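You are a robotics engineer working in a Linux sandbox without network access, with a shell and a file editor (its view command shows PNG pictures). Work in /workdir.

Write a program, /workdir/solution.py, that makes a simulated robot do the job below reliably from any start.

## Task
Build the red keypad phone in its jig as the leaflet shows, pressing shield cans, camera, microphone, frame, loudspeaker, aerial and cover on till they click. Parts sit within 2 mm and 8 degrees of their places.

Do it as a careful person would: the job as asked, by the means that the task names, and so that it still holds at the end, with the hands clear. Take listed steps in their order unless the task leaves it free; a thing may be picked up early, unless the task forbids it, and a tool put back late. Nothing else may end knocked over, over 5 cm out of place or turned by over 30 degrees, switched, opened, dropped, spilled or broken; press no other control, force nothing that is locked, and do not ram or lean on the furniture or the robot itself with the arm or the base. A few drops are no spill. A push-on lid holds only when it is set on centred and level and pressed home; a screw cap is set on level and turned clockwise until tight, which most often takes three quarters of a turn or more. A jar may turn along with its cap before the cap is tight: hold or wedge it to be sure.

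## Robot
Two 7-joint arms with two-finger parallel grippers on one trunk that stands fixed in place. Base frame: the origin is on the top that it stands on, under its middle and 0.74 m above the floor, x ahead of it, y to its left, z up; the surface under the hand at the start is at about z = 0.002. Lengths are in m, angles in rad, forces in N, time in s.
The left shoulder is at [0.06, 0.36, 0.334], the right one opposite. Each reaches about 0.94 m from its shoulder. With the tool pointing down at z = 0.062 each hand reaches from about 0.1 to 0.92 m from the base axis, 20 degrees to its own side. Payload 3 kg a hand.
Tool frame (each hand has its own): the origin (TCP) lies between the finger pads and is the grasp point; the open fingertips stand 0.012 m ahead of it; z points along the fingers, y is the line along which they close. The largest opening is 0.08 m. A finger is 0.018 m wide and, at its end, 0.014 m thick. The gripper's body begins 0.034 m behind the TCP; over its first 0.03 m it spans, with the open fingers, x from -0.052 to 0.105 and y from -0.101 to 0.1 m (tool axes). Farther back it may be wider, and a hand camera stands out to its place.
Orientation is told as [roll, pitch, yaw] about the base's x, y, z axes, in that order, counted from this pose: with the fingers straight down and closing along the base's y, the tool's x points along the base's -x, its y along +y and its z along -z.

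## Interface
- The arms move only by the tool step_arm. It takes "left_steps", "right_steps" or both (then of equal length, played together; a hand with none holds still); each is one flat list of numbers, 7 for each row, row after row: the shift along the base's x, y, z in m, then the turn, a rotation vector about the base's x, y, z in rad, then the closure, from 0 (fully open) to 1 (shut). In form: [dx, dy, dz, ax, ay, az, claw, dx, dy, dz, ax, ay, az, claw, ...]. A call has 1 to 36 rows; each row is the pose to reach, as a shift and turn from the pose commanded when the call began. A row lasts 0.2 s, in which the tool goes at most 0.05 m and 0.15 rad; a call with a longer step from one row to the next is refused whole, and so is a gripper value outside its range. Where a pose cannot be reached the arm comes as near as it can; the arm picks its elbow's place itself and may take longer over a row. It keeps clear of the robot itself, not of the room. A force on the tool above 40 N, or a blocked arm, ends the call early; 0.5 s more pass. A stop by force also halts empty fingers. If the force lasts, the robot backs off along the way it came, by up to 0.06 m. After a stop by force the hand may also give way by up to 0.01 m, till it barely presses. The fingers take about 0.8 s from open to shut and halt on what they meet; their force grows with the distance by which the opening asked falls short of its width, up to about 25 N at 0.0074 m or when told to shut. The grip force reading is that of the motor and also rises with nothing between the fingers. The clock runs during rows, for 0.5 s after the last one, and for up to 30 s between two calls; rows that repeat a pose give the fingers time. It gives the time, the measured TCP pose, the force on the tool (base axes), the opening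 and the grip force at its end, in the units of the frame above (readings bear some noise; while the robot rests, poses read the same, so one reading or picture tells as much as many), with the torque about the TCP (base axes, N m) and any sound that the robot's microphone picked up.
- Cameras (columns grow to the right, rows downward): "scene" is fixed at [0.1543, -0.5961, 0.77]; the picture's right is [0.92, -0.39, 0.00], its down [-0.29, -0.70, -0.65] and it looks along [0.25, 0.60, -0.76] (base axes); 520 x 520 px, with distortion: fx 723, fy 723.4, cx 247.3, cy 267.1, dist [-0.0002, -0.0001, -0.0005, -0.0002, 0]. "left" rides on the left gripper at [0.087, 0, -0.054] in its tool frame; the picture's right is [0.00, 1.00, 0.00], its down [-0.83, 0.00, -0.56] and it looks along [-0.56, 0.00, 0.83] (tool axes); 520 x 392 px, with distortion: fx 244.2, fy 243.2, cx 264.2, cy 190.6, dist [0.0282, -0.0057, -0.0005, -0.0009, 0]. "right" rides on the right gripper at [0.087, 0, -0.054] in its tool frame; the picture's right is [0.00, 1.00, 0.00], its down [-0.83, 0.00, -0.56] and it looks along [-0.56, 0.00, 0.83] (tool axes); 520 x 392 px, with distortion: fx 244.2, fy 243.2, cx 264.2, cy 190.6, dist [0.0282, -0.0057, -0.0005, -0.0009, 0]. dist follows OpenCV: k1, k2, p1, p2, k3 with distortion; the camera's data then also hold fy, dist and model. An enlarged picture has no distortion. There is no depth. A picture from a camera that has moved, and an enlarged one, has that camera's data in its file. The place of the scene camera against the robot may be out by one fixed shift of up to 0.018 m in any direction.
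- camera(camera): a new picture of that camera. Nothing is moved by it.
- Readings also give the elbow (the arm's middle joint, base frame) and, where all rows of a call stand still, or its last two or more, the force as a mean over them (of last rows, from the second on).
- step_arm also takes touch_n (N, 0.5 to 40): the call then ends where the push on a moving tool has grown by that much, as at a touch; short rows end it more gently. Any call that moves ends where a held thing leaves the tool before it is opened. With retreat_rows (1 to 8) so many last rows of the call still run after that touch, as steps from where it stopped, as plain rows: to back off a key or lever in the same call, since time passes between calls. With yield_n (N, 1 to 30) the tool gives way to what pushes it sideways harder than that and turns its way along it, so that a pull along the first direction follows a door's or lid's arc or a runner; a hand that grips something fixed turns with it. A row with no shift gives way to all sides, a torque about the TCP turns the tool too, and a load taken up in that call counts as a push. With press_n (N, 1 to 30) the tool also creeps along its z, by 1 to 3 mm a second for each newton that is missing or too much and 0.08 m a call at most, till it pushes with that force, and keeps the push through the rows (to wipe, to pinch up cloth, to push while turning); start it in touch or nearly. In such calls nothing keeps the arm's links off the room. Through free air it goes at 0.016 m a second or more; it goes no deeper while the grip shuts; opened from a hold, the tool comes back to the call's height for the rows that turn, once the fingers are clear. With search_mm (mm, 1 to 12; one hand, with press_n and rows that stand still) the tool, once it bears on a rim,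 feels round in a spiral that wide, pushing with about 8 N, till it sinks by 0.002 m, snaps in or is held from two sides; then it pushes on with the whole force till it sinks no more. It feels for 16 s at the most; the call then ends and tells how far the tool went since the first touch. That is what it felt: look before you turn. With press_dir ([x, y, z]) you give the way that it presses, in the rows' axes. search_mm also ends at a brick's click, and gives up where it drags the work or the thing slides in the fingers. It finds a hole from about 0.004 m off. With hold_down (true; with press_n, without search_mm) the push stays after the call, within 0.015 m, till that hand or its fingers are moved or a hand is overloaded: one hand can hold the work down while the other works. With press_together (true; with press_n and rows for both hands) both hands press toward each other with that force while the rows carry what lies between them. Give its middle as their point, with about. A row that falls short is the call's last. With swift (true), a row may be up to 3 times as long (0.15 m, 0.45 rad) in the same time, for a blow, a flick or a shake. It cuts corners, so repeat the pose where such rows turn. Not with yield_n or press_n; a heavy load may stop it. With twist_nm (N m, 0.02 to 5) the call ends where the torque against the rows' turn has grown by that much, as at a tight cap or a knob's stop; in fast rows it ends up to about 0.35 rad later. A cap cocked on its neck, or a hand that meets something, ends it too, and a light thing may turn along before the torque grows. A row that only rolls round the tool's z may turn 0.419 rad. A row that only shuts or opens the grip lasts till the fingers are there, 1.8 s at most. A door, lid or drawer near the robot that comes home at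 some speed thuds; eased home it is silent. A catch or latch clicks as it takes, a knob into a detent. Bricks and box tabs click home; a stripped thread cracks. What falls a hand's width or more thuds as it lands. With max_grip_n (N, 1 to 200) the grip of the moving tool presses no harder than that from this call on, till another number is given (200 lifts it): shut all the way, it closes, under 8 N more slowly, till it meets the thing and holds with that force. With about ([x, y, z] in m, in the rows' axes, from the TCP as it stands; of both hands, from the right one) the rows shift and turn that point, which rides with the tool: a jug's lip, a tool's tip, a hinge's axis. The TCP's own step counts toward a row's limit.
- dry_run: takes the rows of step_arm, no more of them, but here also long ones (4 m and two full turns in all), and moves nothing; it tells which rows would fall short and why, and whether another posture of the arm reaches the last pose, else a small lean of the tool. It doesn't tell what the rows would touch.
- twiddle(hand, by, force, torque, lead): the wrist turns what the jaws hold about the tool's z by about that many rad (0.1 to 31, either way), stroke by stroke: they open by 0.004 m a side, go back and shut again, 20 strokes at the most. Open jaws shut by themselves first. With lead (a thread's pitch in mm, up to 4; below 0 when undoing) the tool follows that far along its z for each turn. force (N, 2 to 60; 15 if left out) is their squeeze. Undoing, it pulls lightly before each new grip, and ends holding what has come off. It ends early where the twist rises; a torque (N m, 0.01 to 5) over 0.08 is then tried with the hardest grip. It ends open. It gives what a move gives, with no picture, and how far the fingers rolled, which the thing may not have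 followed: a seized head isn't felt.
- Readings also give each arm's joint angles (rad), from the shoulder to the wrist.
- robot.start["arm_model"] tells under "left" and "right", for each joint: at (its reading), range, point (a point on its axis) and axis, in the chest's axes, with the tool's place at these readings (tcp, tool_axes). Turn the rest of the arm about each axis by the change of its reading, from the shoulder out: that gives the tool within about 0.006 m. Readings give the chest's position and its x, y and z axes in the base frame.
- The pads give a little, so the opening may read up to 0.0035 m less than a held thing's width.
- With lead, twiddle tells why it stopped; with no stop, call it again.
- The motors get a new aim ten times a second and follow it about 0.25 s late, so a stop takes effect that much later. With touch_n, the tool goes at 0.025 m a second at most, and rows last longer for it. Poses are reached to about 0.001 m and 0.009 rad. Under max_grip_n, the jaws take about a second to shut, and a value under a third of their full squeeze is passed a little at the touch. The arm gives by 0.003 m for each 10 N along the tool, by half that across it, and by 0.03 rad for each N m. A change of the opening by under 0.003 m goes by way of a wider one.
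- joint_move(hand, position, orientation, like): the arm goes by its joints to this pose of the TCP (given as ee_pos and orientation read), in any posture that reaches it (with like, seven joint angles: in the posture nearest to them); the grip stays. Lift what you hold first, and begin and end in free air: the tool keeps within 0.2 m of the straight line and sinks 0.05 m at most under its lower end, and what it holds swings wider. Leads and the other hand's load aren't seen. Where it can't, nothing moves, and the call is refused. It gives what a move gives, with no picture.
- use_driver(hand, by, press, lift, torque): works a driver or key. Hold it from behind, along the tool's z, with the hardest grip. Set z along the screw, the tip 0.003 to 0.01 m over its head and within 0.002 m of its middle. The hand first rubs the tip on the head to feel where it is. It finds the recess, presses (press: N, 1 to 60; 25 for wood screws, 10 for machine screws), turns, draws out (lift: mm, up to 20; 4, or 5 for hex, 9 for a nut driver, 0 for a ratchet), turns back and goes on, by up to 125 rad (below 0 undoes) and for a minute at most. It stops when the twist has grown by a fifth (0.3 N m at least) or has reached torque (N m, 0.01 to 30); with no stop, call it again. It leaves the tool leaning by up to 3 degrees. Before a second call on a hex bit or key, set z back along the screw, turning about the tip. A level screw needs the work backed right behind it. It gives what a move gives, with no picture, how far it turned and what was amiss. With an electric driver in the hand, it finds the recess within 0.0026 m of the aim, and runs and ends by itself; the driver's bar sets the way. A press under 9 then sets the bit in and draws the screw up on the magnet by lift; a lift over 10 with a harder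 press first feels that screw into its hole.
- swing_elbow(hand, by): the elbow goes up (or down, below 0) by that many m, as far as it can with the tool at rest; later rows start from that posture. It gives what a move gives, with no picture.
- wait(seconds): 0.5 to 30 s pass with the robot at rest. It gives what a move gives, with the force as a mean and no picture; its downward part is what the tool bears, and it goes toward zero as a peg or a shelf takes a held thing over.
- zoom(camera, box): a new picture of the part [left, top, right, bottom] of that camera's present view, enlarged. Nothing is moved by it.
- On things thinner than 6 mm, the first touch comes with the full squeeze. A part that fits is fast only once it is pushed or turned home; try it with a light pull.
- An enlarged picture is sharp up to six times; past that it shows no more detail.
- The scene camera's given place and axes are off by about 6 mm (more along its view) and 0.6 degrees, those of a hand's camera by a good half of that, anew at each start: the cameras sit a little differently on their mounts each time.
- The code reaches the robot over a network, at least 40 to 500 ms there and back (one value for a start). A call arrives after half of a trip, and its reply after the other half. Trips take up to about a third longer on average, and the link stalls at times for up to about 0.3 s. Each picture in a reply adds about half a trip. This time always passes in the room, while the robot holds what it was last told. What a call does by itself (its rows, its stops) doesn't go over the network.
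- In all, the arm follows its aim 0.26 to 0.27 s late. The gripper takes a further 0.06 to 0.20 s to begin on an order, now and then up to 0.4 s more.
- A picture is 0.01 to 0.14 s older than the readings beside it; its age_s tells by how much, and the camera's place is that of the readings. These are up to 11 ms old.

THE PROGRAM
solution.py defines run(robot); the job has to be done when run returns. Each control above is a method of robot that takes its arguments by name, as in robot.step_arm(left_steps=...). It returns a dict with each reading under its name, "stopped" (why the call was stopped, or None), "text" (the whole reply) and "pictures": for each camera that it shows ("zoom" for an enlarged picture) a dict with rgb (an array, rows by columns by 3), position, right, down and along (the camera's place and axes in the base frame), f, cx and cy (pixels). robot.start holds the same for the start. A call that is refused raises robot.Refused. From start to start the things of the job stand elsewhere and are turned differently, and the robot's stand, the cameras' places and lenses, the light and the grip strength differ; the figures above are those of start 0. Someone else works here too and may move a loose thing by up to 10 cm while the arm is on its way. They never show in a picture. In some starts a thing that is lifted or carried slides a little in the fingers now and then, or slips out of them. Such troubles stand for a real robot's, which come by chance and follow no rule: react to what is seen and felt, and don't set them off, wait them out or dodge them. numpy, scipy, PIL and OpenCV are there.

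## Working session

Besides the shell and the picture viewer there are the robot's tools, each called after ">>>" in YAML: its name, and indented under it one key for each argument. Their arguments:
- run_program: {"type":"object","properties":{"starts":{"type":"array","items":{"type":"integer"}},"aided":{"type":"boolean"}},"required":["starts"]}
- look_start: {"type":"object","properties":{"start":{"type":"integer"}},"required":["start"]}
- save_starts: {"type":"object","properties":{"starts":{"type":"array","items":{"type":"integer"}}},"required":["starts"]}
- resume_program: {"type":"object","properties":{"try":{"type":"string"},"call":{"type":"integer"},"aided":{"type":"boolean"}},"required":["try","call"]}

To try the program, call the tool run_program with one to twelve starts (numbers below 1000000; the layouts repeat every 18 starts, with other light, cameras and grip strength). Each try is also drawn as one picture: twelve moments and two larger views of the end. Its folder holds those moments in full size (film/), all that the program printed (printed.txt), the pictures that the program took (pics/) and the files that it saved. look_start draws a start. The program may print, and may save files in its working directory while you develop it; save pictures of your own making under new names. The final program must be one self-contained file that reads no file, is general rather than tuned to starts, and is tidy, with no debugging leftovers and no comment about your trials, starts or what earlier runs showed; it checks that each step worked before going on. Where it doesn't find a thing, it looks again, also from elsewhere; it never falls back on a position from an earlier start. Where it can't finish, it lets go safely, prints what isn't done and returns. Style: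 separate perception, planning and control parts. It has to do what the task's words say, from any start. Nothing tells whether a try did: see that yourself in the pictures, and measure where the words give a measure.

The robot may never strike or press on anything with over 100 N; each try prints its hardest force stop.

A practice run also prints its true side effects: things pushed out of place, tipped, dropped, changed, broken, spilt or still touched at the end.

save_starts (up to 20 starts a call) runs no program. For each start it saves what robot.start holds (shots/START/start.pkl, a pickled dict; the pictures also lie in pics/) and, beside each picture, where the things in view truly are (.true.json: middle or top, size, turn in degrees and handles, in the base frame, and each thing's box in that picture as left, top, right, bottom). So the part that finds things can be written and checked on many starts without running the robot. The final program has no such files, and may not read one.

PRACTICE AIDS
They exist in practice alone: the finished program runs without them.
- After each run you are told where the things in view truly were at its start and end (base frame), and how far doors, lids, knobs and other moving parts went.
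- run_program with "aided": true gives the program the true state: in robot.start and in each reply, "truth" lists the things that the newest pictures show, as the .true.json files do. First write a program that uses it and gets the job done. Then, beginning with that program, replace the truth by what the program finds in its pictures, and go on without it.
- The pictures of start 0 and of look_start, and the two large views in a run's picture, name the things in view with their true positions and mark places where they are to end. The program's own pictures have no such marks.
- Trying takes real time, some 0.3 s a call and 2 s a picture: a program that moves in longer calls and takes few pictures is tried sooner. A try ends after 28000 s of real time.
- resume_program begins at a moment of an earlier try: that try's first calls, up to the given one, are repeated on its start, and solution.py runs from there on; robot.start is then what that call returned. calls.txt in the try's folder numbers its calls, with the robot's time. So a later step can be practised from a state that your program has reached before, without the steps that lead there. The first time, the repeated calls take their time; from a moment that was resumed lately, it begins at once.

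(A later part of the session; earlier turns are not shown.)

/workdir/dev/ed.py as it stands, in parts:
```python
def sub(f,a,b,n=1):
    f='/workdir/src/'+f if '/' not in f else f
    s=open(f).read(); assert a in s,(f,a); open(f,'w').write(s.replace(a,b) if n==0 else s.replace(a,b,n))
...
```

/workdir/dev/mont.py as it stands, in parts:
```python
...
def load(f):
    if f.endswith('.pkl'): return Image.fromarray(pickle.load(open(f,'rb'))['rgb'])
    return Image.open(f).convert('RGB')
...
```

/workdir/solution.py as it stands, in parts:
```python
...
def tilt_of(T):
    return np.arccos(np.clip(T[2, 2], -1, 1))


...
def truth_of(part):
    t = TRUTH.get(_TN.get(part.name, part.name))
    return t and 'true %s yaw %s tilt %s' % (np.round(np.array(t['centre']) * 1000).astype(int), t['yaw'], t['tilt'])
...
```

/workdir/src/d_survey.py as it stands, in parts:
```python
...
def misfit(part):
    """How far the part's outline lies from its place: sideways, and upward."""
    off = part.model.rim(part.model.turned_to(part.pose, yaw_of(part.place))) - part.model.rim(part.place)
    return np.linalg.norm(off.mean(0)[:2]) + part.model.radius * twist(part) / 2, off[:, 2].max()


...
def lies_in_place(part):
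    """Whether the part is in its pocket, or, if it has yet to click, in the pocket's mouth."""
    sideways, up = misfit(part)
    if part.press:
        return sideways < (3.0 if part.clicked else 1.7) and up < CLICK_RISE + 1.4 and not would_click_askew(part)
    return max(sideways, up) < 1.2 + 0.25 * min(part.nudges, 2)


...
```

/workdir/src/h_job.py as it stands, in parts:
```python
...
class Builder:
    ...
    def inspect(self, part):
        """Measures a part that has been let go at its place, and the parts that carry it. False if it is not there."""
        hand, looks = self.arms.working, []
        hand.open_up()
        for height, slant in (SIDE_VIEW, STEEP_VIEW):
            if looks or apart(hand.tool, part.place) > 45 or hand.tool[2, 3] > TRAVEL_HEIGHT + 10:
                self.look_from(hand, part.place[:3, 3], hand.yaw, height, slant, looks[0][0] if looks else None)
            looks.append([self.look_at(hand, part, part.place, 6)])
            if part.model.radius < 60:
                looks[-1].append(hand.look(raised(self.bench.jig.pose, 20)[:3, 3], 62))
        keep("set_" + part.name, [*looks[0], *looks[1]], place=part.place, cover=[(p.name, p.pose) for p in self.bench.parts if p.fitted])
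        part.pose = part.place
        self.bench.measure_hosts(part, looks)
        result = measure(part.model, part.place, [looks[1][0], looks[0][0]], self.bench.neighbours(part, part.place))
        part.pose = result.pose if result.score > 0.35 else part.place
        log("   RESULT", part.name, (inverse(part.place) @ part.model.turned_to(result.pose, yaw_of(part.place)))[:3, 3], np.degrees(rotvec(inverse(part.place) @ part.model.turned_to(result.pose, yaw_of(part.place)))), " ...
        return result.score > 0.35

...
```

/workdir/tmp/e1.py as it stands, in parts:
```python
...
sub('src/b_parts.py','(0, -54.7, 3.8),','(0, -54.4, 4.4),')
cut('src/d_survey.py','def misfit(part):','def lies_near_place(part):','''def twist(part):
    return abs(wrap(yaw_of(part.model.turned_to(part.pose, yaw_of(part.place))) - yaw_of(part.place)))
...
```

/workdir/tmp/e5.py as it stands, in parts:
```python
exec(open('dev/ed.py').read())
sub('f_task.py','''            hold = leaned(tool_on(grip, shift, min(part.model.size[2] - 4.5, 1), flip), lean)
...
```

```bash
cd /workdir && cat src/g_hand.py
```

```text
# ======================================================================================
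# Control
# ======================================================================================

SIDES = ("left", "right")
MOST_ROWS = 36
BLOCKED = 6.0  # newtons against the fingers where they should be free


class Trouble(Exception):
    """A step did not work; the job looks again and tries anew."""


class Refusal(Trouble):
    """The robot has not carried out a call."""


class Link:
    """Makes the calls to the robot, and keeps the latest readings and what was heard and felt."""

    def __init__(self, robot):
        self.robot, self.reply, self.sounds = robot, robot.start, set()
        self.knocks = []  # where the hands were when a call was stopped by force

    def call(self, control, **arguments):
        try:
            reply = getattr(self.robot, control)(**arguments)
        except self.robot.Refused as refusal:
            raise Refusal(f"{control} was refused: {refusal}") from None
        self.sounds.update(sound.strip() for sound in (reply.get("heard") or "").split(","))
        if "clock" in reply and "left_ee_pos" in reply:
            self.reply = reply
            if "passed its limit" in (reply.get("stopped") or ""):
                self.knocks += [1000 * np.array(reply[f"{side}_ee_pos"]) for side in SIDES]
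        return reply

    def has_heard(self, sound):
        """Whether the sound has come since this was last asked."""
        heard = sound in self.sounds
        self.sounds.discard(sound)
        return heard

    def has_knocked(self, point, radius):
        """Whether a hand has knocked against something near the point since this was last asked."""
        knocks, self.knocks = self.knocks, []
        return any(np.linalg.norm(spot - point) < radius for spot in knocks)


class Hand:
    """One arm with its gripper and camera."""

    def __init__(self, side, link, room):
        self.side, self.link = side, link
        chest = np.eye(4)
        chest[:3, :3] = Rotation.from_matrix(np.array(link.reply["chest axes"]).T).as_matrix()
        chest[:3, 3] = 1000 * np.array(link.reply["chest position"])
        scene_camera = 1000 * np.array(link.reply["pictures"]["scene"]["position"])
        self.planner = Planner(Kinematics(link.reply["arm_model"][side], chest), room, chest[:3, 3], scene_camera)
        self.eye = Eye()
        self.asked_opening = FULL_OPENING
        self.reluctance = 0.0  # to use this hand rather than the other
        self.swaying = False

    def reading(self, name):
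        return np.array(self.link.reply[f"{self.side}_{name}"])

    @property
    def joints(self):
        return self.reading("joint angles")

    @property
    def tool(self):
        turn = Rotation.from_euler("xyz", self.reading("orientation")).as_rotvec()
        return pose(1000 * self.reading("ee_pos"), turn) @ FINGERS_DOWN

    @property
    def yaw(self):
        return yaw_of(self.tool @ FINGERS_DOWN)

    @property
    def opening(self):
        return 1000 * float(self.reading("width"))

    @property
    def push(self):
        return float(self.reading("contact_force")[2])

    def rows(self, shifts, openings=None, yaws=0.0, **options):
        """Runs rows of shifts and turns from the present pose. Tells why it stopped, if it did."""
        openings = np.broadcast_to(self.asked_opening if openings is None else openings, len(shifts))
        turns = np.outer(np.broadcast_to(yaws, len(shifts)), UP)
        rows = np.c_[np.array(shifts) / 1000, turns, np.clip(1 - openings / FULL_OPENING, 0, 1)]
        self.asked_opening = openings[-1]
        return self.link.call("step_arm", **{f"{self.side}_steps": rows.ravel().tolist()}, **options)["stopped"]

    def shift(self, shift, pace=45.0, **options):
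        """Moves in a straight line, by about the pace in each row."""
        count = min(int(np.linalg.norm(shift) / pace) + 1, MOST_ROWS)
        return self.rows(np.arange(1, count + 1)[:, None] / count * np.array(shift), **options)

    def set_opening(self, opening, rows=1):
        if abs(opening - self.asked_opening) > 0.5:
            self.rows(np.zeros((rows, 3)), np.linspace(self.opening, min(opening, FULL_OPENING), rows + 1)[1:])

    def move_joints(self, T, like):
        """One even turn of the joints. False if the robot refuses it."""
        orientation = Rotation.from_matrix((T @ FINGERS_DOWN)[:3, :3]).as_euler("xyz")
        try:
            reply = self.link.call("joint_move", hand=self.side, position=(T[:3, 3] / 1000).tolist(),
                                   orientation=orientation.tolist(), like=np.array(like).tolist())
        except Refusal:
            log("refused")
            return False
        if reply["stopped"]:
            raise Trouble(reply["stopped"])
        return True

    def reach(self, T):
        """A short move that keeps the arm's posture. Tells whether the hand has got there."""
        self.swaying = False
        if self.move_joints(T, self.joints):
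            return True
        stopped = self.shift(T[:3, 3] - self.tool[:3, 3], pace=5)
        if stopped:
            raise Trouble(stopped)
        return np.linalg.norm(T[:3, 3] - self.tool[:3, 3]) < 2.5

    def move_near(self, T):
        if not self.reach(T):
            self.give_up(T)

    def give_up(self, *poses):
        self.planner.missed += poses
        raise Trouble(f"the {self.side} hand does not get there")

    def rise(self):
        """Goes up to the height for travel. Close to the arm's base, that may only be reached farther out."""
        T, outward = at_height(self.tool, self.planner.floor), unit(from_base([self], self.tool))
        if self.tool[2, 3] < T[2, 3] - 1.5 and not any(self.reach(shifted(T, out * outward)) for out in (0, 15, 35)):
            self.give_up(T)

    def open_up(self):
        """Opens the fingers out of the camera's way, where they have room."""
        self.rise()
        self.set_opening(FULL_OPENING)

    def follow(self, goal, T=None, splits=3):
        """Turns the joints evenly to the goal, where the tool is at T. What is refused whole is tried in halves."""
        if self.move_joints(self.planner.kinematics.forward(goal)[2][0] if T is None else T, goal):
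            return True
        if not splits:
            self.planner.shun(goal)
        return splits and self.follow((self.joints + goal) / 2, None, splits - 1) and self.follow(goal, T, splits - 1)

    def go(self, *poses, then=()):
        """Travels to the first pose, in a posture from which the others can be reached."""
        if np.abs(poses[0] - self.tool)[:3, :3].max() < 0.1 and np.linalg.norm(poses[0][:3, 3] - self.tool[:3, 3]) < 2:
            return
        self.rise()
        self.swaying = True
        for _ in range(4):
            way = self.planner.way_to(self.joints, poses, then)
            if way is None and not self.back_out(poses):
                break
            if way and all(self.travel(q, poses[0] if q is way[-1] else None) for q in way):
                return
        self.give_up(*poses)

    def travel(self, goal, T):
        before = self.joints
        arrived = self.follow(goal, T)
        if np.abs(self.joints - before).max() > 0.05:
            self.planner.visited = [before, *self.planner.visited[:30]]
        return arrived

    def back_out(self, poses):
        """Where no way leads on to poses that can be reached, an empty hand goes a step back along the way it came."""
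        planner = self.planner
        if len(planner.load) or not planner.visited or np.isinf(planner.effort(poses)):
            return False
        log("   back out")
        return self.follow(planner.visited.pop(0))

    def settle(self, T, sideways, upward):
        """Comes down to a near pose, anew until the arm lands within the tolerances. False if it meets something."""
        for attempt in range(7):
            self.move_near(raised(T, 2.5))
            if self.push < BLOCKED:
                self.move_near(T)
            if self.push >= BLOCKED:
                return False
            within = np.array([sideways, sideways, upward]) + 0.03 * attempt
            if np.all(np.abs(self.tool - T)[:3, 3] < within + 0.2) and np.all(np.abs(self.steady_tool() - T)[:3, 3] < within):
                return True
        if np.abs(self.tool - T)[:3, 3].max() > 1.3:
            self.give_up(T)
        return True

    def steady_tool(self):
        return self.zoom(PICTURE / 2, 6).tool

    def holds(self, width, squeeze):
        return width - squeeze + 0.7 < self.opening < width + 2.5 and self.reading("grasp_force") > 1.5

    def let_go(self):
        """Whatever went before: sets down what the fingers hold, and rises."""
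        if len(self.planner.load) and self.reading("grasp_force") > 1.5:
            self.shift((0, 0, TIP - self.tool[2, 3]), pace=4, touch_n=3)
        self.planner.carry()
        if self.tool[2, 3] < TRAVEL_HEIGHT - 6:
            self.set_opening(min(self.opening + 4, FULL_OPENING))
            self.shift((0, 0, TRAVEL_HEIGHT - self.tool[2, 3]), pace=10)

    def press(self, most):
        """Presses down in small steps until the force is reached or a click is heard. Tells whether one was."""
        self.link.call("wait", seconds=0.5)
        idle = self.push
        for _ in range(20):
            self.rows([(0, 0, -0.45), (0, 0, -0.9), (0, 0, -0.9), (0, 0, -0.9)])
            log("    press z %.2f F %.1f" % (self.tool[2, 3] - TIP, self.push - idle))
            if self.link.has_heard("snap"):
                return True
            if self.push - idle > most - 2:
                break
        return False

    def touch_down(self, force):
        """Sinks till the fingertips bear on what lies under them."""
        self.rows(np.zeros((8, 3)), press_n=force, press_dir=[0, 0, -1])
        log("    touch z %.2f F %.1f" % (self.tool[2, 3] - TIP, self.push))

    def drag(self, shift, turn=0.0, wiggle=0.0):
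        """Bears lightly on what lies under the fingers, moves and turns with it, and lifts off."""
        self.touch_down(2)
        shares, angles = np.r_[np.linspace(0, 1, 22), np.ones(MOST_ROWS - 22)], np.linspace(0, 2 * np.pi, 10)
        shifts = np.outer(shares, shift)
        shifts[22:32, :2] += wiggle * np.c_[np.cos(angles), np.sin(angles)]
        self.rows(shifts, yaws=turn * shares**1.5, press_n=2, press_dir=[0, 0, -1])
        log("    drag z %.2f F %.1f" % (self.tool[2, 3] - TIP, self.push))
        self.shift((0, 0, 8), pace=4)

    def zoom(self, middle, power):
        if self.swaying:
            self.link.call("wait", seconds=0.5)
            self.swaying = False
        half = PICTURE / 2 / power
        middle = np.clip(middle, half, PICTURE - half)
        box = np.clip(np.r_[middle - half, middle + half], 0, np.tile(PICTURE, 2))
        picture = self.link.call("zoom", camera=self.side, box=box.tolist())["pictures"]["zoom"]
        if power == 1:
            self.eye.balance(picture["rgb"])
        return View(picture, self.eye, self.eye.tool_pose(picture, self.tool), self.opening)

    def look(self, point, radius):
        """A picture of a ball round the point."""
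        local = apply(inverse(self.tool @ self.eye.mount), point)
        middle = PICTURE / 2 + NOMINAL_FOCAL * local[:2] / local[2]
        return self.zoom(middle, np.clip(PICTURE[1] / 2 * local[2] / NOMINAL_FOCAL / (radius + 0.03 * local[2]), 1.05, 6))

    def overview(self):
        """The whole picture, and four enlarged ones that cover the bench below."""
        return self.zoom(PICTURE / 2, 1), [self.zoom(np.array(middle), 2.6)
                                           for middle in itertools.product((166, 358), (76, 218))]


class Arms:
    """Both hands. One works while the other waits out of the way."""

    def __init__(self, link, room):
        self.hands = [Hand(side, link, room) for side in SIDES]
        self.unfit, self.parking, self.working = [], {}, None

    def other(self, hand):
        return self.hands[hand is self.hands[0]]

    def choose_parking(self, work):
        for hand in self.hands:
            hand.planner.other = NOBODY
            self.parking[hand] = parking(hand, work)

    def free(self):
        """The hands, for planning as if each had the other one parked."""
        for hand in self.hands:
            other = self.other(hand)
            hand.planner.other = other.planner.body(self.parking[other][1])
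        return self.hands

    def park(self, hand):
        other, T = self.other(hand), self.parking[hand][0]
        hand.planner.other = other.planner.body(other.joints)
        if np.linalg.norm(T[:3, 3] - hand.tool[:3, 3]) > 20:
            hand.go(T)

    def use(self, hand):
        other = self.other(hand)
        self.park(other)
        hand.planner.other = other.planner.body(other.joints)
        self.working = hand
        hand.reluctance, other.reluctance = 0.0, 1.5 + 20 * (other in self.unfit)
        return hand
```

```bash
cd /workdir && sed -n 95,277p src/c_see.py
```

```text
LEVEL = np.array([50, 50, 1e-3, 1e-5, 1e-5, 1.0])  # how far a fit may go: shift along and turn about x, y, z
UPRIGHT = np.array([50, 50, 50, 1e-5, 1e-5, 1.0])
FREE = np.array([50, 50, 50, 1.0, 1.0, 1.0])
KNOWN = np.array([1.5, 1.5, 0.25, 1e-5, 1e-5, 1.0])


class Trace:
    """The strength of the picture's edges along short lines across a model's visible edges."""

    HALF = 14
    FAINT = 0.025

    def __init__(self, model, T, view, reach, cover=()):
        eye = view.camera[:3, 3]
        points = apply(T, model.points)
        seen = view.sees(points) & ~model.hides(model.points, apply(inverse(T), eye))
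        for other, place in cover:
            seen &= ~other.hides(apply(inverse(place), points), apply(inverse(place), eye))
        self.view, self.index, points = view, np.flatnonzero(seen), points[seen]
        self.pixels = view.project(points)
        outward = model.normals[seen] @ T[:3, :3].T
        along = unit(view.project(points + 0.1 * np.cross(T[:3, 2], outward)) - self.pixels)
        self.across = along[:, ::-1] * [1, -1]
        self.across *= np.sign(np.sum(self.across * (view.project(points + 0.1 * outward) - self.pixels), 1))[:, None]
        self.pixel_size = view.pixel_size(T[:3, 3])
        self.step = max(0.7, reach / self.pixel_size / (self.HALF - 3))
        self.offsets = np.arange(-self.HALF, self.HALF + 1) * self.step
        local = apply(inverse(view.camera), points)
        slope = np.c_[self.across * view.focal, -np.sum(self.across * (self.pixels - view.centre), 1)] / local[:, 2:]
        slope = slope @ view.camera[:3, :3].T
        self.jacobian = np.c_[slope, np.cross(points - T[:3, 3], slope)]
        self.strength = np.zeros((len(points), len(self.offsets)))
        if len(points):
            lines = self.pixels[:, None] + self.across[:, None] * self.offsets[:, None]
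            sideways = np.array([-1.5, 0, 1.5])[:, None, None, None] * self.step * along[:, None]
            taps = view.sample((lines + sideways).reshape(-1, len(self.offsets), 2), 0.5 * self.step)
            gradient = gaussian_filter1d(taps.reshape(3, *lines.shape[:2], 3).mean(0), 1.0, axis=1, order=1)
            contrast = model.contrasts[seen][:, None]
            signed = np.maximum(-np.sum(gradient * contrast, -1), 0)
            self.strength = np.where(contrast.any(-1), signed, np.linalg.norm(gradient, axis=-1))

    def peaks(self):
        """Per line, 0 to 1 at each local peak of the edge strength, and 0 elsewhere."""
        s = self.strength
        peak = (s >= np.roll(s, 1, 1)) & (s > np.roll(s, -1, 1))
        peak[:, [0, -1]] = False
        return peak * s**2 / (s**2 + self.FAINT**2) * np.sqrt(s / (s.max(1, keepdims=True, initial=0) + 1e-9))

    def nearest(self, window):
        """Per line, the offset in pixels and the weight of the best edge within about the window."""
        spread = max(window / self.pixel_size, 1.5)
        merit = self.peaks() * np.exp(-0.5 * (self.offsets / spread) ** 2)
        rows, best = np.arange(len(merit)), np.clip(merit.argmax(1), 1, 2 * self.HALF - 1)
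        before, here, after = (self.strength[rows, best + k] for k in (-1, 0, 1))
        between_steps = np.clip((before - after) / (2 * (before - 2 * here + after) - 1e-9), -0.5, 0.5)
        return self.offsets[best] + between_steps * self.step, merit[rows, best]


def moved(T, change):
    """T shifted and turned about its own origin, in base axes."""
    out = pose(turn=change[3:]) @ T
    out[:3, 3] = T[:3, 3] + change[:3]
    return out


def sweep(model, T, views, reach, cover=()):
    """The best pose on a grid of shifts and turns within the thing's own plane."""
    steps = np.linspace(-reach, reach, 11)
    turns = steps * min(1 / model.radius, 0.2 / reach) if model.symmetry else [0.0]
    grid = np.array(list(itertools.product(steps, steps, turns)))
    changes = np.c_[grid[:, :2] @ T[:3, :2].T, grid[:, 2:] * T[:3, 2]]
    score = -1e-3 * np.linalg.norm(grid, axis=1)
    for view in views:
        trace = Trace(model, T, view, 1.3 * reach, cover)
        merit = gaussian_filter1d(trace.peaks(), 1.2, axis=1, mode="constant")
        cells = np.round(changes @ trace.jacobian.T / trace.step).astype(int) + trace.HALF
        score += merit[np.arange(len(merit)), np.clip(cells, 0, 2 * trace.HALF)].sum(1)
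    return moved(T, changes[score.argmax()])


@dataclass
class Fit:
    pose: np.ndarray
    support: float  # share of the visible edges that the pictures show
    likeness: float  # share of the visible faces that have their colour
    visible: float  # share of the edges in view

    @property
    def score(self):
        return self.support * self.likeness


def fit(model, T, views, reach=3.0, freedom=LEVEL, cover=(), axes=np.eye(4)):
    """Refines a pose that is out by up to about reach. The freedom is given along the axes."""
    start, spin = T, np.kron(np.eye(2), axes[:3, :3])
    stiffness = spin @ np.diag((freedom * [1, 1, 1, 1, 1, 1 if model.symmetry else 1e-3]) ** -2) @ spin.T
    while reach > 0.7:
        T = sweep(model, T, views, reach, cover)
        reach /= 3
    for window in (0.7, 0.5, 0.35, 0.25):
        rows, targets, weights = [], [], []
        for view in views:
            trace = Trace(model, T, view, 2.5 * window, cover)
            offsets, merit = trace.nearest(window)
            noise = max(0.25, 0.8 * trace.pixel_size) / trace.pixel_size
            rows.append(trace.jacobian / noise), targets.append(offsets / noise), weights.append(merit)
        rows, targets, weights = np.vstack(rows), np.concatenate(targets), np.concatenate(weights)
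        gone = np.r_[T[:3, 3] - start[:3, 3], rotvec(T @ inverse(start))]
        change = np.zeros(6)
        for _ in range(4):
            w = weights / (1 + (targets - rows @ change) ** 2) / 4
            change = np.linalg.solve(rows.T * w @ rows + stiffness, rows.T * w @ targets - stiffness @ gone)
        T = moved(T, change)
    visible = len(weights) / len(model.points) / len(views)
    return Fit(T, float(weights.mean()) if len(weights) else 0.0, likeness(model, T, views, cover), visible)


def colour_match(seen, expected):
    """0 to 1: how alike two log colours are. Brightness counts for little."""
    difference = seen - expected
    brightness = difference.mean(-1)
    tint = difference - brightness[..., None]
    return 1 / (1 + (np.sum(tint**2, -1) / 0.25**2 + brightness**2 / 0.6**2) ** 2 / 4)


def likeness(model, T, views, cover=()):
    matches = []
    points = apply(T, model.face_points)
    for view in views:
        eye = view.camera[:3, 3]
        seen = view.sees(points) & ~model.hides(model.face_points, apply(inverse(T), eye))
        for other, place in cover:
            seen &= ~other.hides(apply(inverse(place), points), apply(inverse(place), eye))
        if seen.any():
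            colours = view.sample(view.project(points[seen])[None], 1.0)[0]
            matches.append(colour_match(colours, model.colours[model.face_owners[seen]]))
    return float(np.concatenate(matches).mean()) if matches else 0.0


def along_sight(T, view, rise):
    """T moved along the line of sight until it is higher by the rise."""
    ray = T[:3, 3] - view.camera[:3, 3]
    return shifted(T, ray * rise / ray[2])


def resolve(model, T, views, cover=(), heights=(0, -4, 4, -8, 8, -12, 12)):
    """The pose from several pictures, given one that suits the first but may be at a wrong height or slope."""
    starts = [along_sight(T, views[0], h) for h in heights if -3 < T[2, 3] + h < 32]
    fits = []
    for start in starts or [T]:
        fits.append(fit(model, fit(model, start, views, 2.0, UPRIGHT, cover).pose, views, 0.7, FREE, cover))
        if fits[-1].support > 0.75:
            break
    return max(fits, key=lambda f: f.score)


def calibrate(model, T, views):
    """Sets the mount and the focal length of the camera by pictures of a thing whose height is known."""
    eye, height = views[0].eye, T[2, 3]

    def place(unknowns):
        eye.mount, eye.focal_gain = NOMINAL_MOUNT @ pose(unknowns[:3], unknowns[3:6]), 1 + unknowns[6]
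        return flat(*unknowns[7:9], height, unknowns[9])

    def misses(unknowns):
        there = place(unknowns)
        out = [w * np.sum(across * (view.project(apply(there, points)) - pixels), 1)
               for view, points, pixels, across, w in edges]
        return np.concatenate([*out, unknowns[:7] / [8, 8, 8, 0.02, 0.02, 0.02, 0.004]])

    unknowns = np.r_[np.zeros(7), T[:2, 3], yaw_of(T)]
    for reach, rises in ((8.0, (0, -2.5, 2.5, -5, 5, -7.5, 7.5)), (2.0, (0, -1.5, 1.5)), (0.7, (0,))):
        edges, T = [], place(unknowns)
        for view in views:
            alone = max((fit(model, along_sight(T, view, rise), [view], reach, UPRIGHT) for rise in rises),
                        key=lambda f: f.support)
            trace = Trace(model, alone.pose, view, 0.7)
            offsets, merit = trace.nearest(0.3)
            pixels = trace.pixels + trace.across * offsets[:, None]
            weight = merit * trace.pixel_size / 0.25 * (alone.support > 0.55)
            edges.append((view, model.points[trace.index], pixels, trace.across, weight))
        unknowns = least_squares(misses, unknowns, loss="soft_l1", x_scale="jac").x
    return fit(model, place(unknowns), views, 0.7)
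```

```bash
cd /workdir && cat dev/devrun.py dev/devlog.py dev/build.sh dev/sum.sh dev/x2.py; cat tmp/t19.py; for r in runs/04[6-9]_* runs/05*; do n=$(grep -c "left the tool" $r/printed.txt 2>/dev/null); e=$(grep -E "phone is built|Not fitted" $r/printed.txt | cut -c1-50); echo "$r slips=$n $e"; done
```

```text
# ---- dev only: checkpoints and resuming ----
import copy, zlib
RESUME = None
_calls = [0]
_call = Link.call
def _counted(self, control, **a):
    r = _call(self, control, **a); _calls[0] += 1
    if r.get('heard'): log('      heard', r['heard'], 'at call', _calls[0], control)
    if r.get('stopped'): log('      stopped', r['stopped'], 'at call', _calls[0], control)
    for t in r.get('truth') or []: TRUTH[t['name']] = t
    return r
TRUTH = {}
_TN = {'torch': 'torch module', 'SIM card': 'sim card', 'battery': 'phone battery', 'camera': 'phone camera', 'loudspeaker': 'round loudspeaker'}
def truth_of(part):
    t = TRUTH.get(_TN.get(part.name, part.name))
    return t and 'true %s yaw %s tilt %s' % (np.round(np.array(t['centre']) * 1000).astype(int), t['yaw'], t['tilt'])
Link.call = _counted
_install = Builder.install
def _save(b):
    things = [b.bench.jig, *b.bench.trays, *b.bench.parts]
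    g = b.bench.ground
    st = dict(calls=_calls[0], start={k: v for k, v in b.start.items() if k != 'pictures'}, sounds=b.link.sounds,
              reply={k: v for k, v in b.link.reply.items() if k != 'pictures'},
              things={t.name: {k: v for k, v in vars(t).items() if k in ('pose', 'leads', 'fitted', 'failed_grasps', 'placed', 'clicked', 'presses', 'doubts', 'nudges', 'misses', 'hauled', 'shaken', 'tries', 'side')} for t in things},
              stands=[([t.name for t in things if t.model is m][0], T) for m, T in b.bench.stands],
              ground=(g.blue, g.green, g.blue_mat, g.green_mat), room=(b.room.far_wall, b.room.left_wall, b.room.heights.astype('f4')),
              hands=[dict(eye=vars(h.eye), other=h.planner.other, asked_opening=h.asked_opening, reluctance=h.reluctance, unfit=h in b.arms.unfit) for h in b.arms.hands])
    open('state_%04d.pk' % _calls[0], 'wb').write(zlib.compress(pickle.dumps(st), 1))
def _saving(self, part):
    _save(self); log(' -- try', part.name, truth_of(part), 'call', _calls[0], 'real %.0f' % (time.time() - _t0))
    return _install(self, part)
Builder.install = _saving
_init = Builder.__init__
def _keeping(self, robot):
    _init(self, robot); self.start = robot.start
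Builder.__init__ = _keeping
_t0 = time.time()
def restore(path, robot=None):
    st = pickle.loads(zlib.decompress(open(path, 'rb').read()))
    class R: start = dict(st['start'], pictures={'scene': {'position': [.1543, -.5961, .77]}})
    b = Builder(R); b.link.robot = robot; b.link.reply = st['reply']; b.link.sounds = set() if isinstance(st['sounds'], list) else st['sounds']; _calls[0] = st['calls']
    things = {t.name: t for t in [b.bench.jig, *b.bench.trays, *b.bench.parts]}
    for n, d in st['things'].items(): vars(things[n]).update(d)
    b.bench.stands = [(things[n].model, T) for n, T in st['stands']]
    g = b.bench.ground = Ground([]) if False else Ground.__new__(Ground)
    g.points = np.dstack([np.moveaxis(np.indices(g.SHAPE), 0, -1) * g.CELL + g.CORNER, np.full(g.SHAPE, MAT_TOP)])
    g.blue, g.green, g.blue_mat, g.green_mat = st['ground']; b.room.furnish(*st['room'])
    for h, d in zip(b.arms.hands, st['hands']):
        vars(h.eye).update(d['eye']); h.planner.other = d['other']; h.asked_opening = d['asked_opening']; h.reluctance = d['reluctance']
        if d['unfit']: b.arms.unfit.append(h)
    b.arms.choose_parking(b.bench.jig.pose[:2, 3]); b.arms.working = min(b.arms.hands, key=lambda h: h.reluctance)
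    for p in b.bench.parts: p.clicked, p.placed = p.clicked or p.fitted, p.placed or p.fitted
    return b
_run = run
def run(robot):
    if not RESUME: return _run(robot)
    b = restore(RESUME, robot); b.build(); b.finish()


import pickle, time
np.set_printoptions(suppress=True,linewidth=170,precision=2)
D=np.radians
def desc(T): return '%.2f %.2f %.2f yaw %.1f tilt %.1f'%(*T[:3,3],np.degrees(yaw_of(T)),np.degrees(tilt_of(T)))
def log(*a,**k): print(*a,**k)
_kept=[0]
def keep(name,views,**data):
    if not views: return
    _kept[0]+=1
    vs=[dict(jpg=cv2.imencode('.jpg',np.uint8(np.clip(np.exp(v.image)-19.5,0,255)),[1,97])[1],f=v.focal,cx=v.centre[0],cy=v.centre[1],tool=v.tool,opening=v.opening,mount=v.eye.mount,gain=v.eye.focal_gain) for v in views]
    pickle.dump(dict(views=vs,**data),open('%03d_%s.pkl'%(_kept[0],name.replace(' ','_')),'wb'))
#!/bin/bash
# dev/build.sh [extra.py] : src + dev helpers + extras -> solution.py.  R=runs/NNN_startK/state_CALL.pk dev/build.sh resumes from that checkpoint
cd /workdir; cat src/[a-z]_*.py dev/devlog.py dev/devrun.py "$@" > solution.py
if [ -n "$R" ]; then echo "RESUME = '/workdir/$R'" >> solution.py; fi
python -m py_compile solution.py; python -m pyflakes solution.py 2>/dev/null | grep -v redefinition | head
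#!/bin/bash
# dev/sum.sh NNN : one summary per try
for d in /workdir/runs/$1_start*; do f=$d/printed.txt
echo "$(basename $d): snaps $(grep -o 'heard.*' $f | grep -o snap | wc -l) pops $(grep 'heard' $f | grep -c pop) tries $(grep -c ' -- try' $f) refused $(grep -c '^refused' $f) highcarry $(grep -c 'low None' $f) | $(tail -2 $f | tr '\n' ' ' | cut -c1-90)"
awk '/^== /{p=$0; sub(/ clock.*/,"",p)} /^(the |stopped|there|no hand|joint_move|step_arm|Traceback)/{print "      ",p,":",substr($0,1,110)} /heard/&&!/heard snap at/{print "      ",p,":",$0} /^  (haul|rake|slide|push|tip)/{print "      ",p,":",$0}' $f | uniq -c | head -${2:-12}
done
def run(robot):
    b = restore(RESUME, robot); p = b.bench.loose()[0]
    for _ in range(9):
        p.tries += 1
        b.attempt(b.install, p)
        if p.fitted: break
    log(truth_of(p))
    b.finish()
import sys,glob,re
for d in sorted(glob.glob(f'/workdir/runs/{sys.argv[1]}_start*')):
    last={}
    for l in open(d+'/printed.txt'):
        m=re.match(r'   RESULT (.*?) \[',l)
        if m: last[m[1]]=[float(x) for x in re.findall(r'-?\d+\.\d*(?:e-?\d+)?',l)]
    bad={k:v[:6] for k,v in last.items() if max(map(abs,v[:3]))>1.2 or max(map(abs,v[3:6]))>4.5}
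    print(d.split('/')[-1],len(last),'mic',last.get('microphone',[0]*6)[5],'cam',last.get('camera',[0]*6)[5],bad)
runs/046_start7 slips=0 Not fitted: large shield can, microphone, camera, 
runs/047_start13 slips=0 The phone is built.
runs/047_start16 slips=0 The phone is built.
runs/047_start17 slips=0 The phone is built.
runs/047_start4 slips=0 The phone is built.
runs/047_start6 slips=0 The phone is built.
runs/047_start7 slips=4 Not fitted: large shield can, microphone, camera, 
runs/048_start7 slips=0 Not fitted: large shield can, microphone, camera, 
runs/049_start7 slips=0 Not fitted: large shield can, microphone, camera, 
runs/050_start7 slips=0 
runs/051_start7 slips= 
runs/052_start7 slips=0 Not fitted: large shield can, microphone, camera, 
runs/053_start7 slips=0 Not fitted: microphone, camera, inner frame, aeria
runs/054_start14 slips=4 The phone is built.
runs/054_start18 slips=0 The phone is built.
runs/054_start19 slips=0 The phone is built.
runs/054_start20 slips=0 The phone is built.
runs/054_start22 slips=2 The phone is built.
runs/054_start25 slips=2 The phone is built.
runs/055_start21 slips=0 Not fitted: large shield can, microphone, camera, 
runs/055_start23 slips=0 The phone is built.
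runs/055_start24 slips=0 The phone is built.
runs/055_start30 slips=0 Not fitted: front shell, earpiece, display, keypad
runs/055_start40 slips=0 Not fitted: SIM card, torch, earphone jack, batter
runs/055_start43 slips=0 Not fitted: inner frame, aerial, vibration motor, 
runs/056_start30 slips=0 Not fitted: earpiece, display, keypad, circuit boa
runs/057_start26 slips=2 Not fitted: circuit board, small shield can, large
runs/057_start27 slips=0 The phone is built.
runs/057_start39 slips=0 The phone is built.
runs/057_start48 slips=0 The phone is built.
runs/057_start58 slips=0 Not fitted: keypad, circuit board, small shield ca
runs/057_start61 slips=0 The phone is built.
runs/058_start26 slips=0 Not fitted: small shield can, large shield can, mi
runs/059_start28 slips=0 The phone is built.
runs/059_start29 slips=2 The phone is built.
runs/059_start31 slips=0 The phone is built.
runs/059_start32 slips=2 The phone is built.
runs/059_start33 slips=0 The phone is built.
runs/059_start76 slips=4 The phone is built.grep: runs/051_start7/printed.txt: No such file or directory
```

```bash
cd /workdir && cat > tmp/t20.py <<'E'
import sys,glob,re,collections,numpy as np
T=collections.defaultdict(list)
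for d in sorted(sum([glob.glob(f'/workdir/runs/{n}_start*') for n in sys.argv[1:]],[])):
    last={}
    for l in open(d+'/printed.txt'):
        m=re.match(r'   RESULT (.*?) \[',l)
        if m: last[m[1]]=[float(x) for x in re.findall(r'-?\d+\.\d*(?:e-?\d+)?',l)]
    for k,v in last.items(): T[k].append(np.hypot(v[3],v[4]))
for k,v in T.items(): print('%-18s'%k,np.round(sorted(v)[::-1][:12],1))
E
python tmp/t20.py 054 055 057 059; grep -n "earpiece" runs/059_start31/printed.txt | head; python - <<'E'
import json,glob
f=sorted(glob.glob('/workdir/shots/0/pics/*.true.json'))[0]
print(json.load(open(f))[:3] if isinstance(json.load(open(f)),list) else str(json.load(open(f)))[:900])
E
```

```text
front shell        [0.8 0.8 0.7 0.5 0.4 0.3 0.2 0.2 0.2 0.2 0.2 0.2]
earpiece           [9.  2.  1.7 1.4 1.2 1.1 0.9 0.8 0.7 0.6 0.6 0.5]
display            [0.5 0.5 0.4 0.4 0.3 0.3 0.3 0.3 0.3 0.3 0.3 0.3]
keypad             [0.6 0.6 0.6 0.5 0.3 0.3 0.2 0.2 0.2 0.2 0.2 0.2]
circuit board      [7.4 0.9 0.6 0.6 0.4 0.3 0.3 0.3 0.3 0.2 0.2 0.2]
small shield can   [1.  0.8 0.8 0.7 0.7 0.7 0.7 0.7 0.7 0.6 0.5 0.5]
large shield can   [0.7 0.6 0.6 0.6 0.6 0.5 0.5 0.5 0.4 0.4 0.4 0.4]
microphone         [6.  3.8 3.4 3.1 3.1 2.7 2.7 2.7 2.7 2.6 2.6 2.4]
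camera             [2.8 2.4 2.4 2.4 2.4 2.3 2.3 2.2 1.9 1.9 1.8 1.7]
inner frame        [0.6 0.5 0.5 0.4 0.4 0.4 0.4 0.3 0.3 0.3 0.3 0.3]
aerial             [1.5 1.3 1.3 1.3 0.7 0.7 0.7 0.6 0.6 0.5 0.5 0.5]
vibration motor    [0.7 0.5 0.5 0.5 0.4 0.4 0.4 0.4 0.4 0.4 0.3 0.3]
loudspeaker        [0.9 0.8 0.7 0.6 0.6 0.6 0.6 0.6 0.5 0.5 0.4 0.4]
SIM card           [7.7 1.5 0.8 0.8 0.8 0.7 0.7 0.6 0.6 0.5 0.5 0.4]
torch              [1.4 1.3 1.3 1.3 1.3 1.3 1.1 1.1 1.1 0.9 0.9 0.9]
earphone jack      [1.7 1.6 1.6 1.6 1.5 1.4 1.4 1.4 1.4 1.3 1.3 1.3]
battery            [1.3 1.2 0.9 0.9 0.7 0.6 0.6 0.5 0.4 0.4 0.4 0.3]
back cover         [1.3 0.5 0.4 0.4 0.4 0.4 0.3 0.3 0.3 0.2 0.2 0.2]
16:== earpiece clock 184.5
17: -- try earpiece true [ 350 -109   15] yaw -91.0 tilt 0 call 163 real 292
18:  plan earpiece 350.12 -109.46 13.10 yaw -91.5 tilt 0.0 direct ('left', 0, 'cost 2.1 open 20 turn 0', '0.00 -4.80 12.90 yaw -90.0 tilt 0.0')
21:  plan earpiece 350.32 -109.07 13.10 yaw -91.2 tilt 0.0 direct ('left', 0, 'cost 2.1 open 20 turn 0', '0.00 -4.80 12.90 yaw -90.0 tilt 0.0')
28:   RESULT earpiece [ 0.27 -0.32  0.4 ] [-8.93 -0.87  1.03] misfit 0.35 1.04 sup 0.84 like 0.97
{'time_s': 0.0, 'things': [{'name': 'front shell', 'centre': [0.536, 0.316, 0.006], 'size': [0.054, 0.128, 0.008], 'yaw': -115.0, 'tilt': 0, 'foot_top_z': [0.002, 0.01], 'box': [216, 58, 291, 164]}, {'name': 'keypad', 'centre': [0.234, 0.167, 0.015], 'size': [0.05, 0.047, 0.005], 'yaw': -111.0, 'tilt': 0, 'foot_top_z': [0.013, 0.018]}, {'name': 'display', 'centre': [0.267, 0.24, 0.015], 'size': [0.043, 0.059, 0.003], 'yaw': -118.0, 'tilt': 0, 'foot_top_z': [0.013, 0.016]}, {'name': 'earpiece', 'centre': [0.33, -0.062, 0.015], 'size': [0.015, 0.007, 0.003], 'yaw': -91.0, 'tilt': 0, 'foot_top_z': [0.013, 0.016]}, {'name':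 'circuit board', 'centre': [0.3, 0.315, 0.015], 'size': [0.05, 0.124, 0.004], 'yaw': -112.0, 'tilt': 0, 'foot_top_z': [0.013, 0.017]}, {'name': 'vibration motor', 'centre': [0.282, -0.153, 0.015], 'size': [0.01, 0.01, 0.003], 'yaw': -91.0, 'tilt': 0, 'foot_top_z': [0.013,
```

```bash
cd /workdir && python - <<'E'
exec(open('dev/ed.py').read())
sub('src/d_survey.py','''    return max(sideways, up) < 1.2 + 0.25 * min(part.nudges, 2)
''','''    leeway = 1 + 0.2 * min(part.nudges, 2)
    return max(sideways, up) < 1.2 * leeway and tilt_of(part.pose) < 0.08 * leeway
''')
sub('src/h_job.py','''"misfit %.2f %.2f" % misfit(part), "sup %.2f like %.2f" % (result.support, result.likeness))''','''"misfit %.2f %.2f" % misfit(part), "sup %.2f like %.2f" % (result.support, result.likeness), "|", truth_of(part))''')
E
dev/build.sh; grep -n "tilt_of(part.pose) < 0.08" solution.py
```

```text
1207:    return max(sideways, up) < 1.2 * leeway and tilt_of(part.pose) < 0.08 * leeway
```

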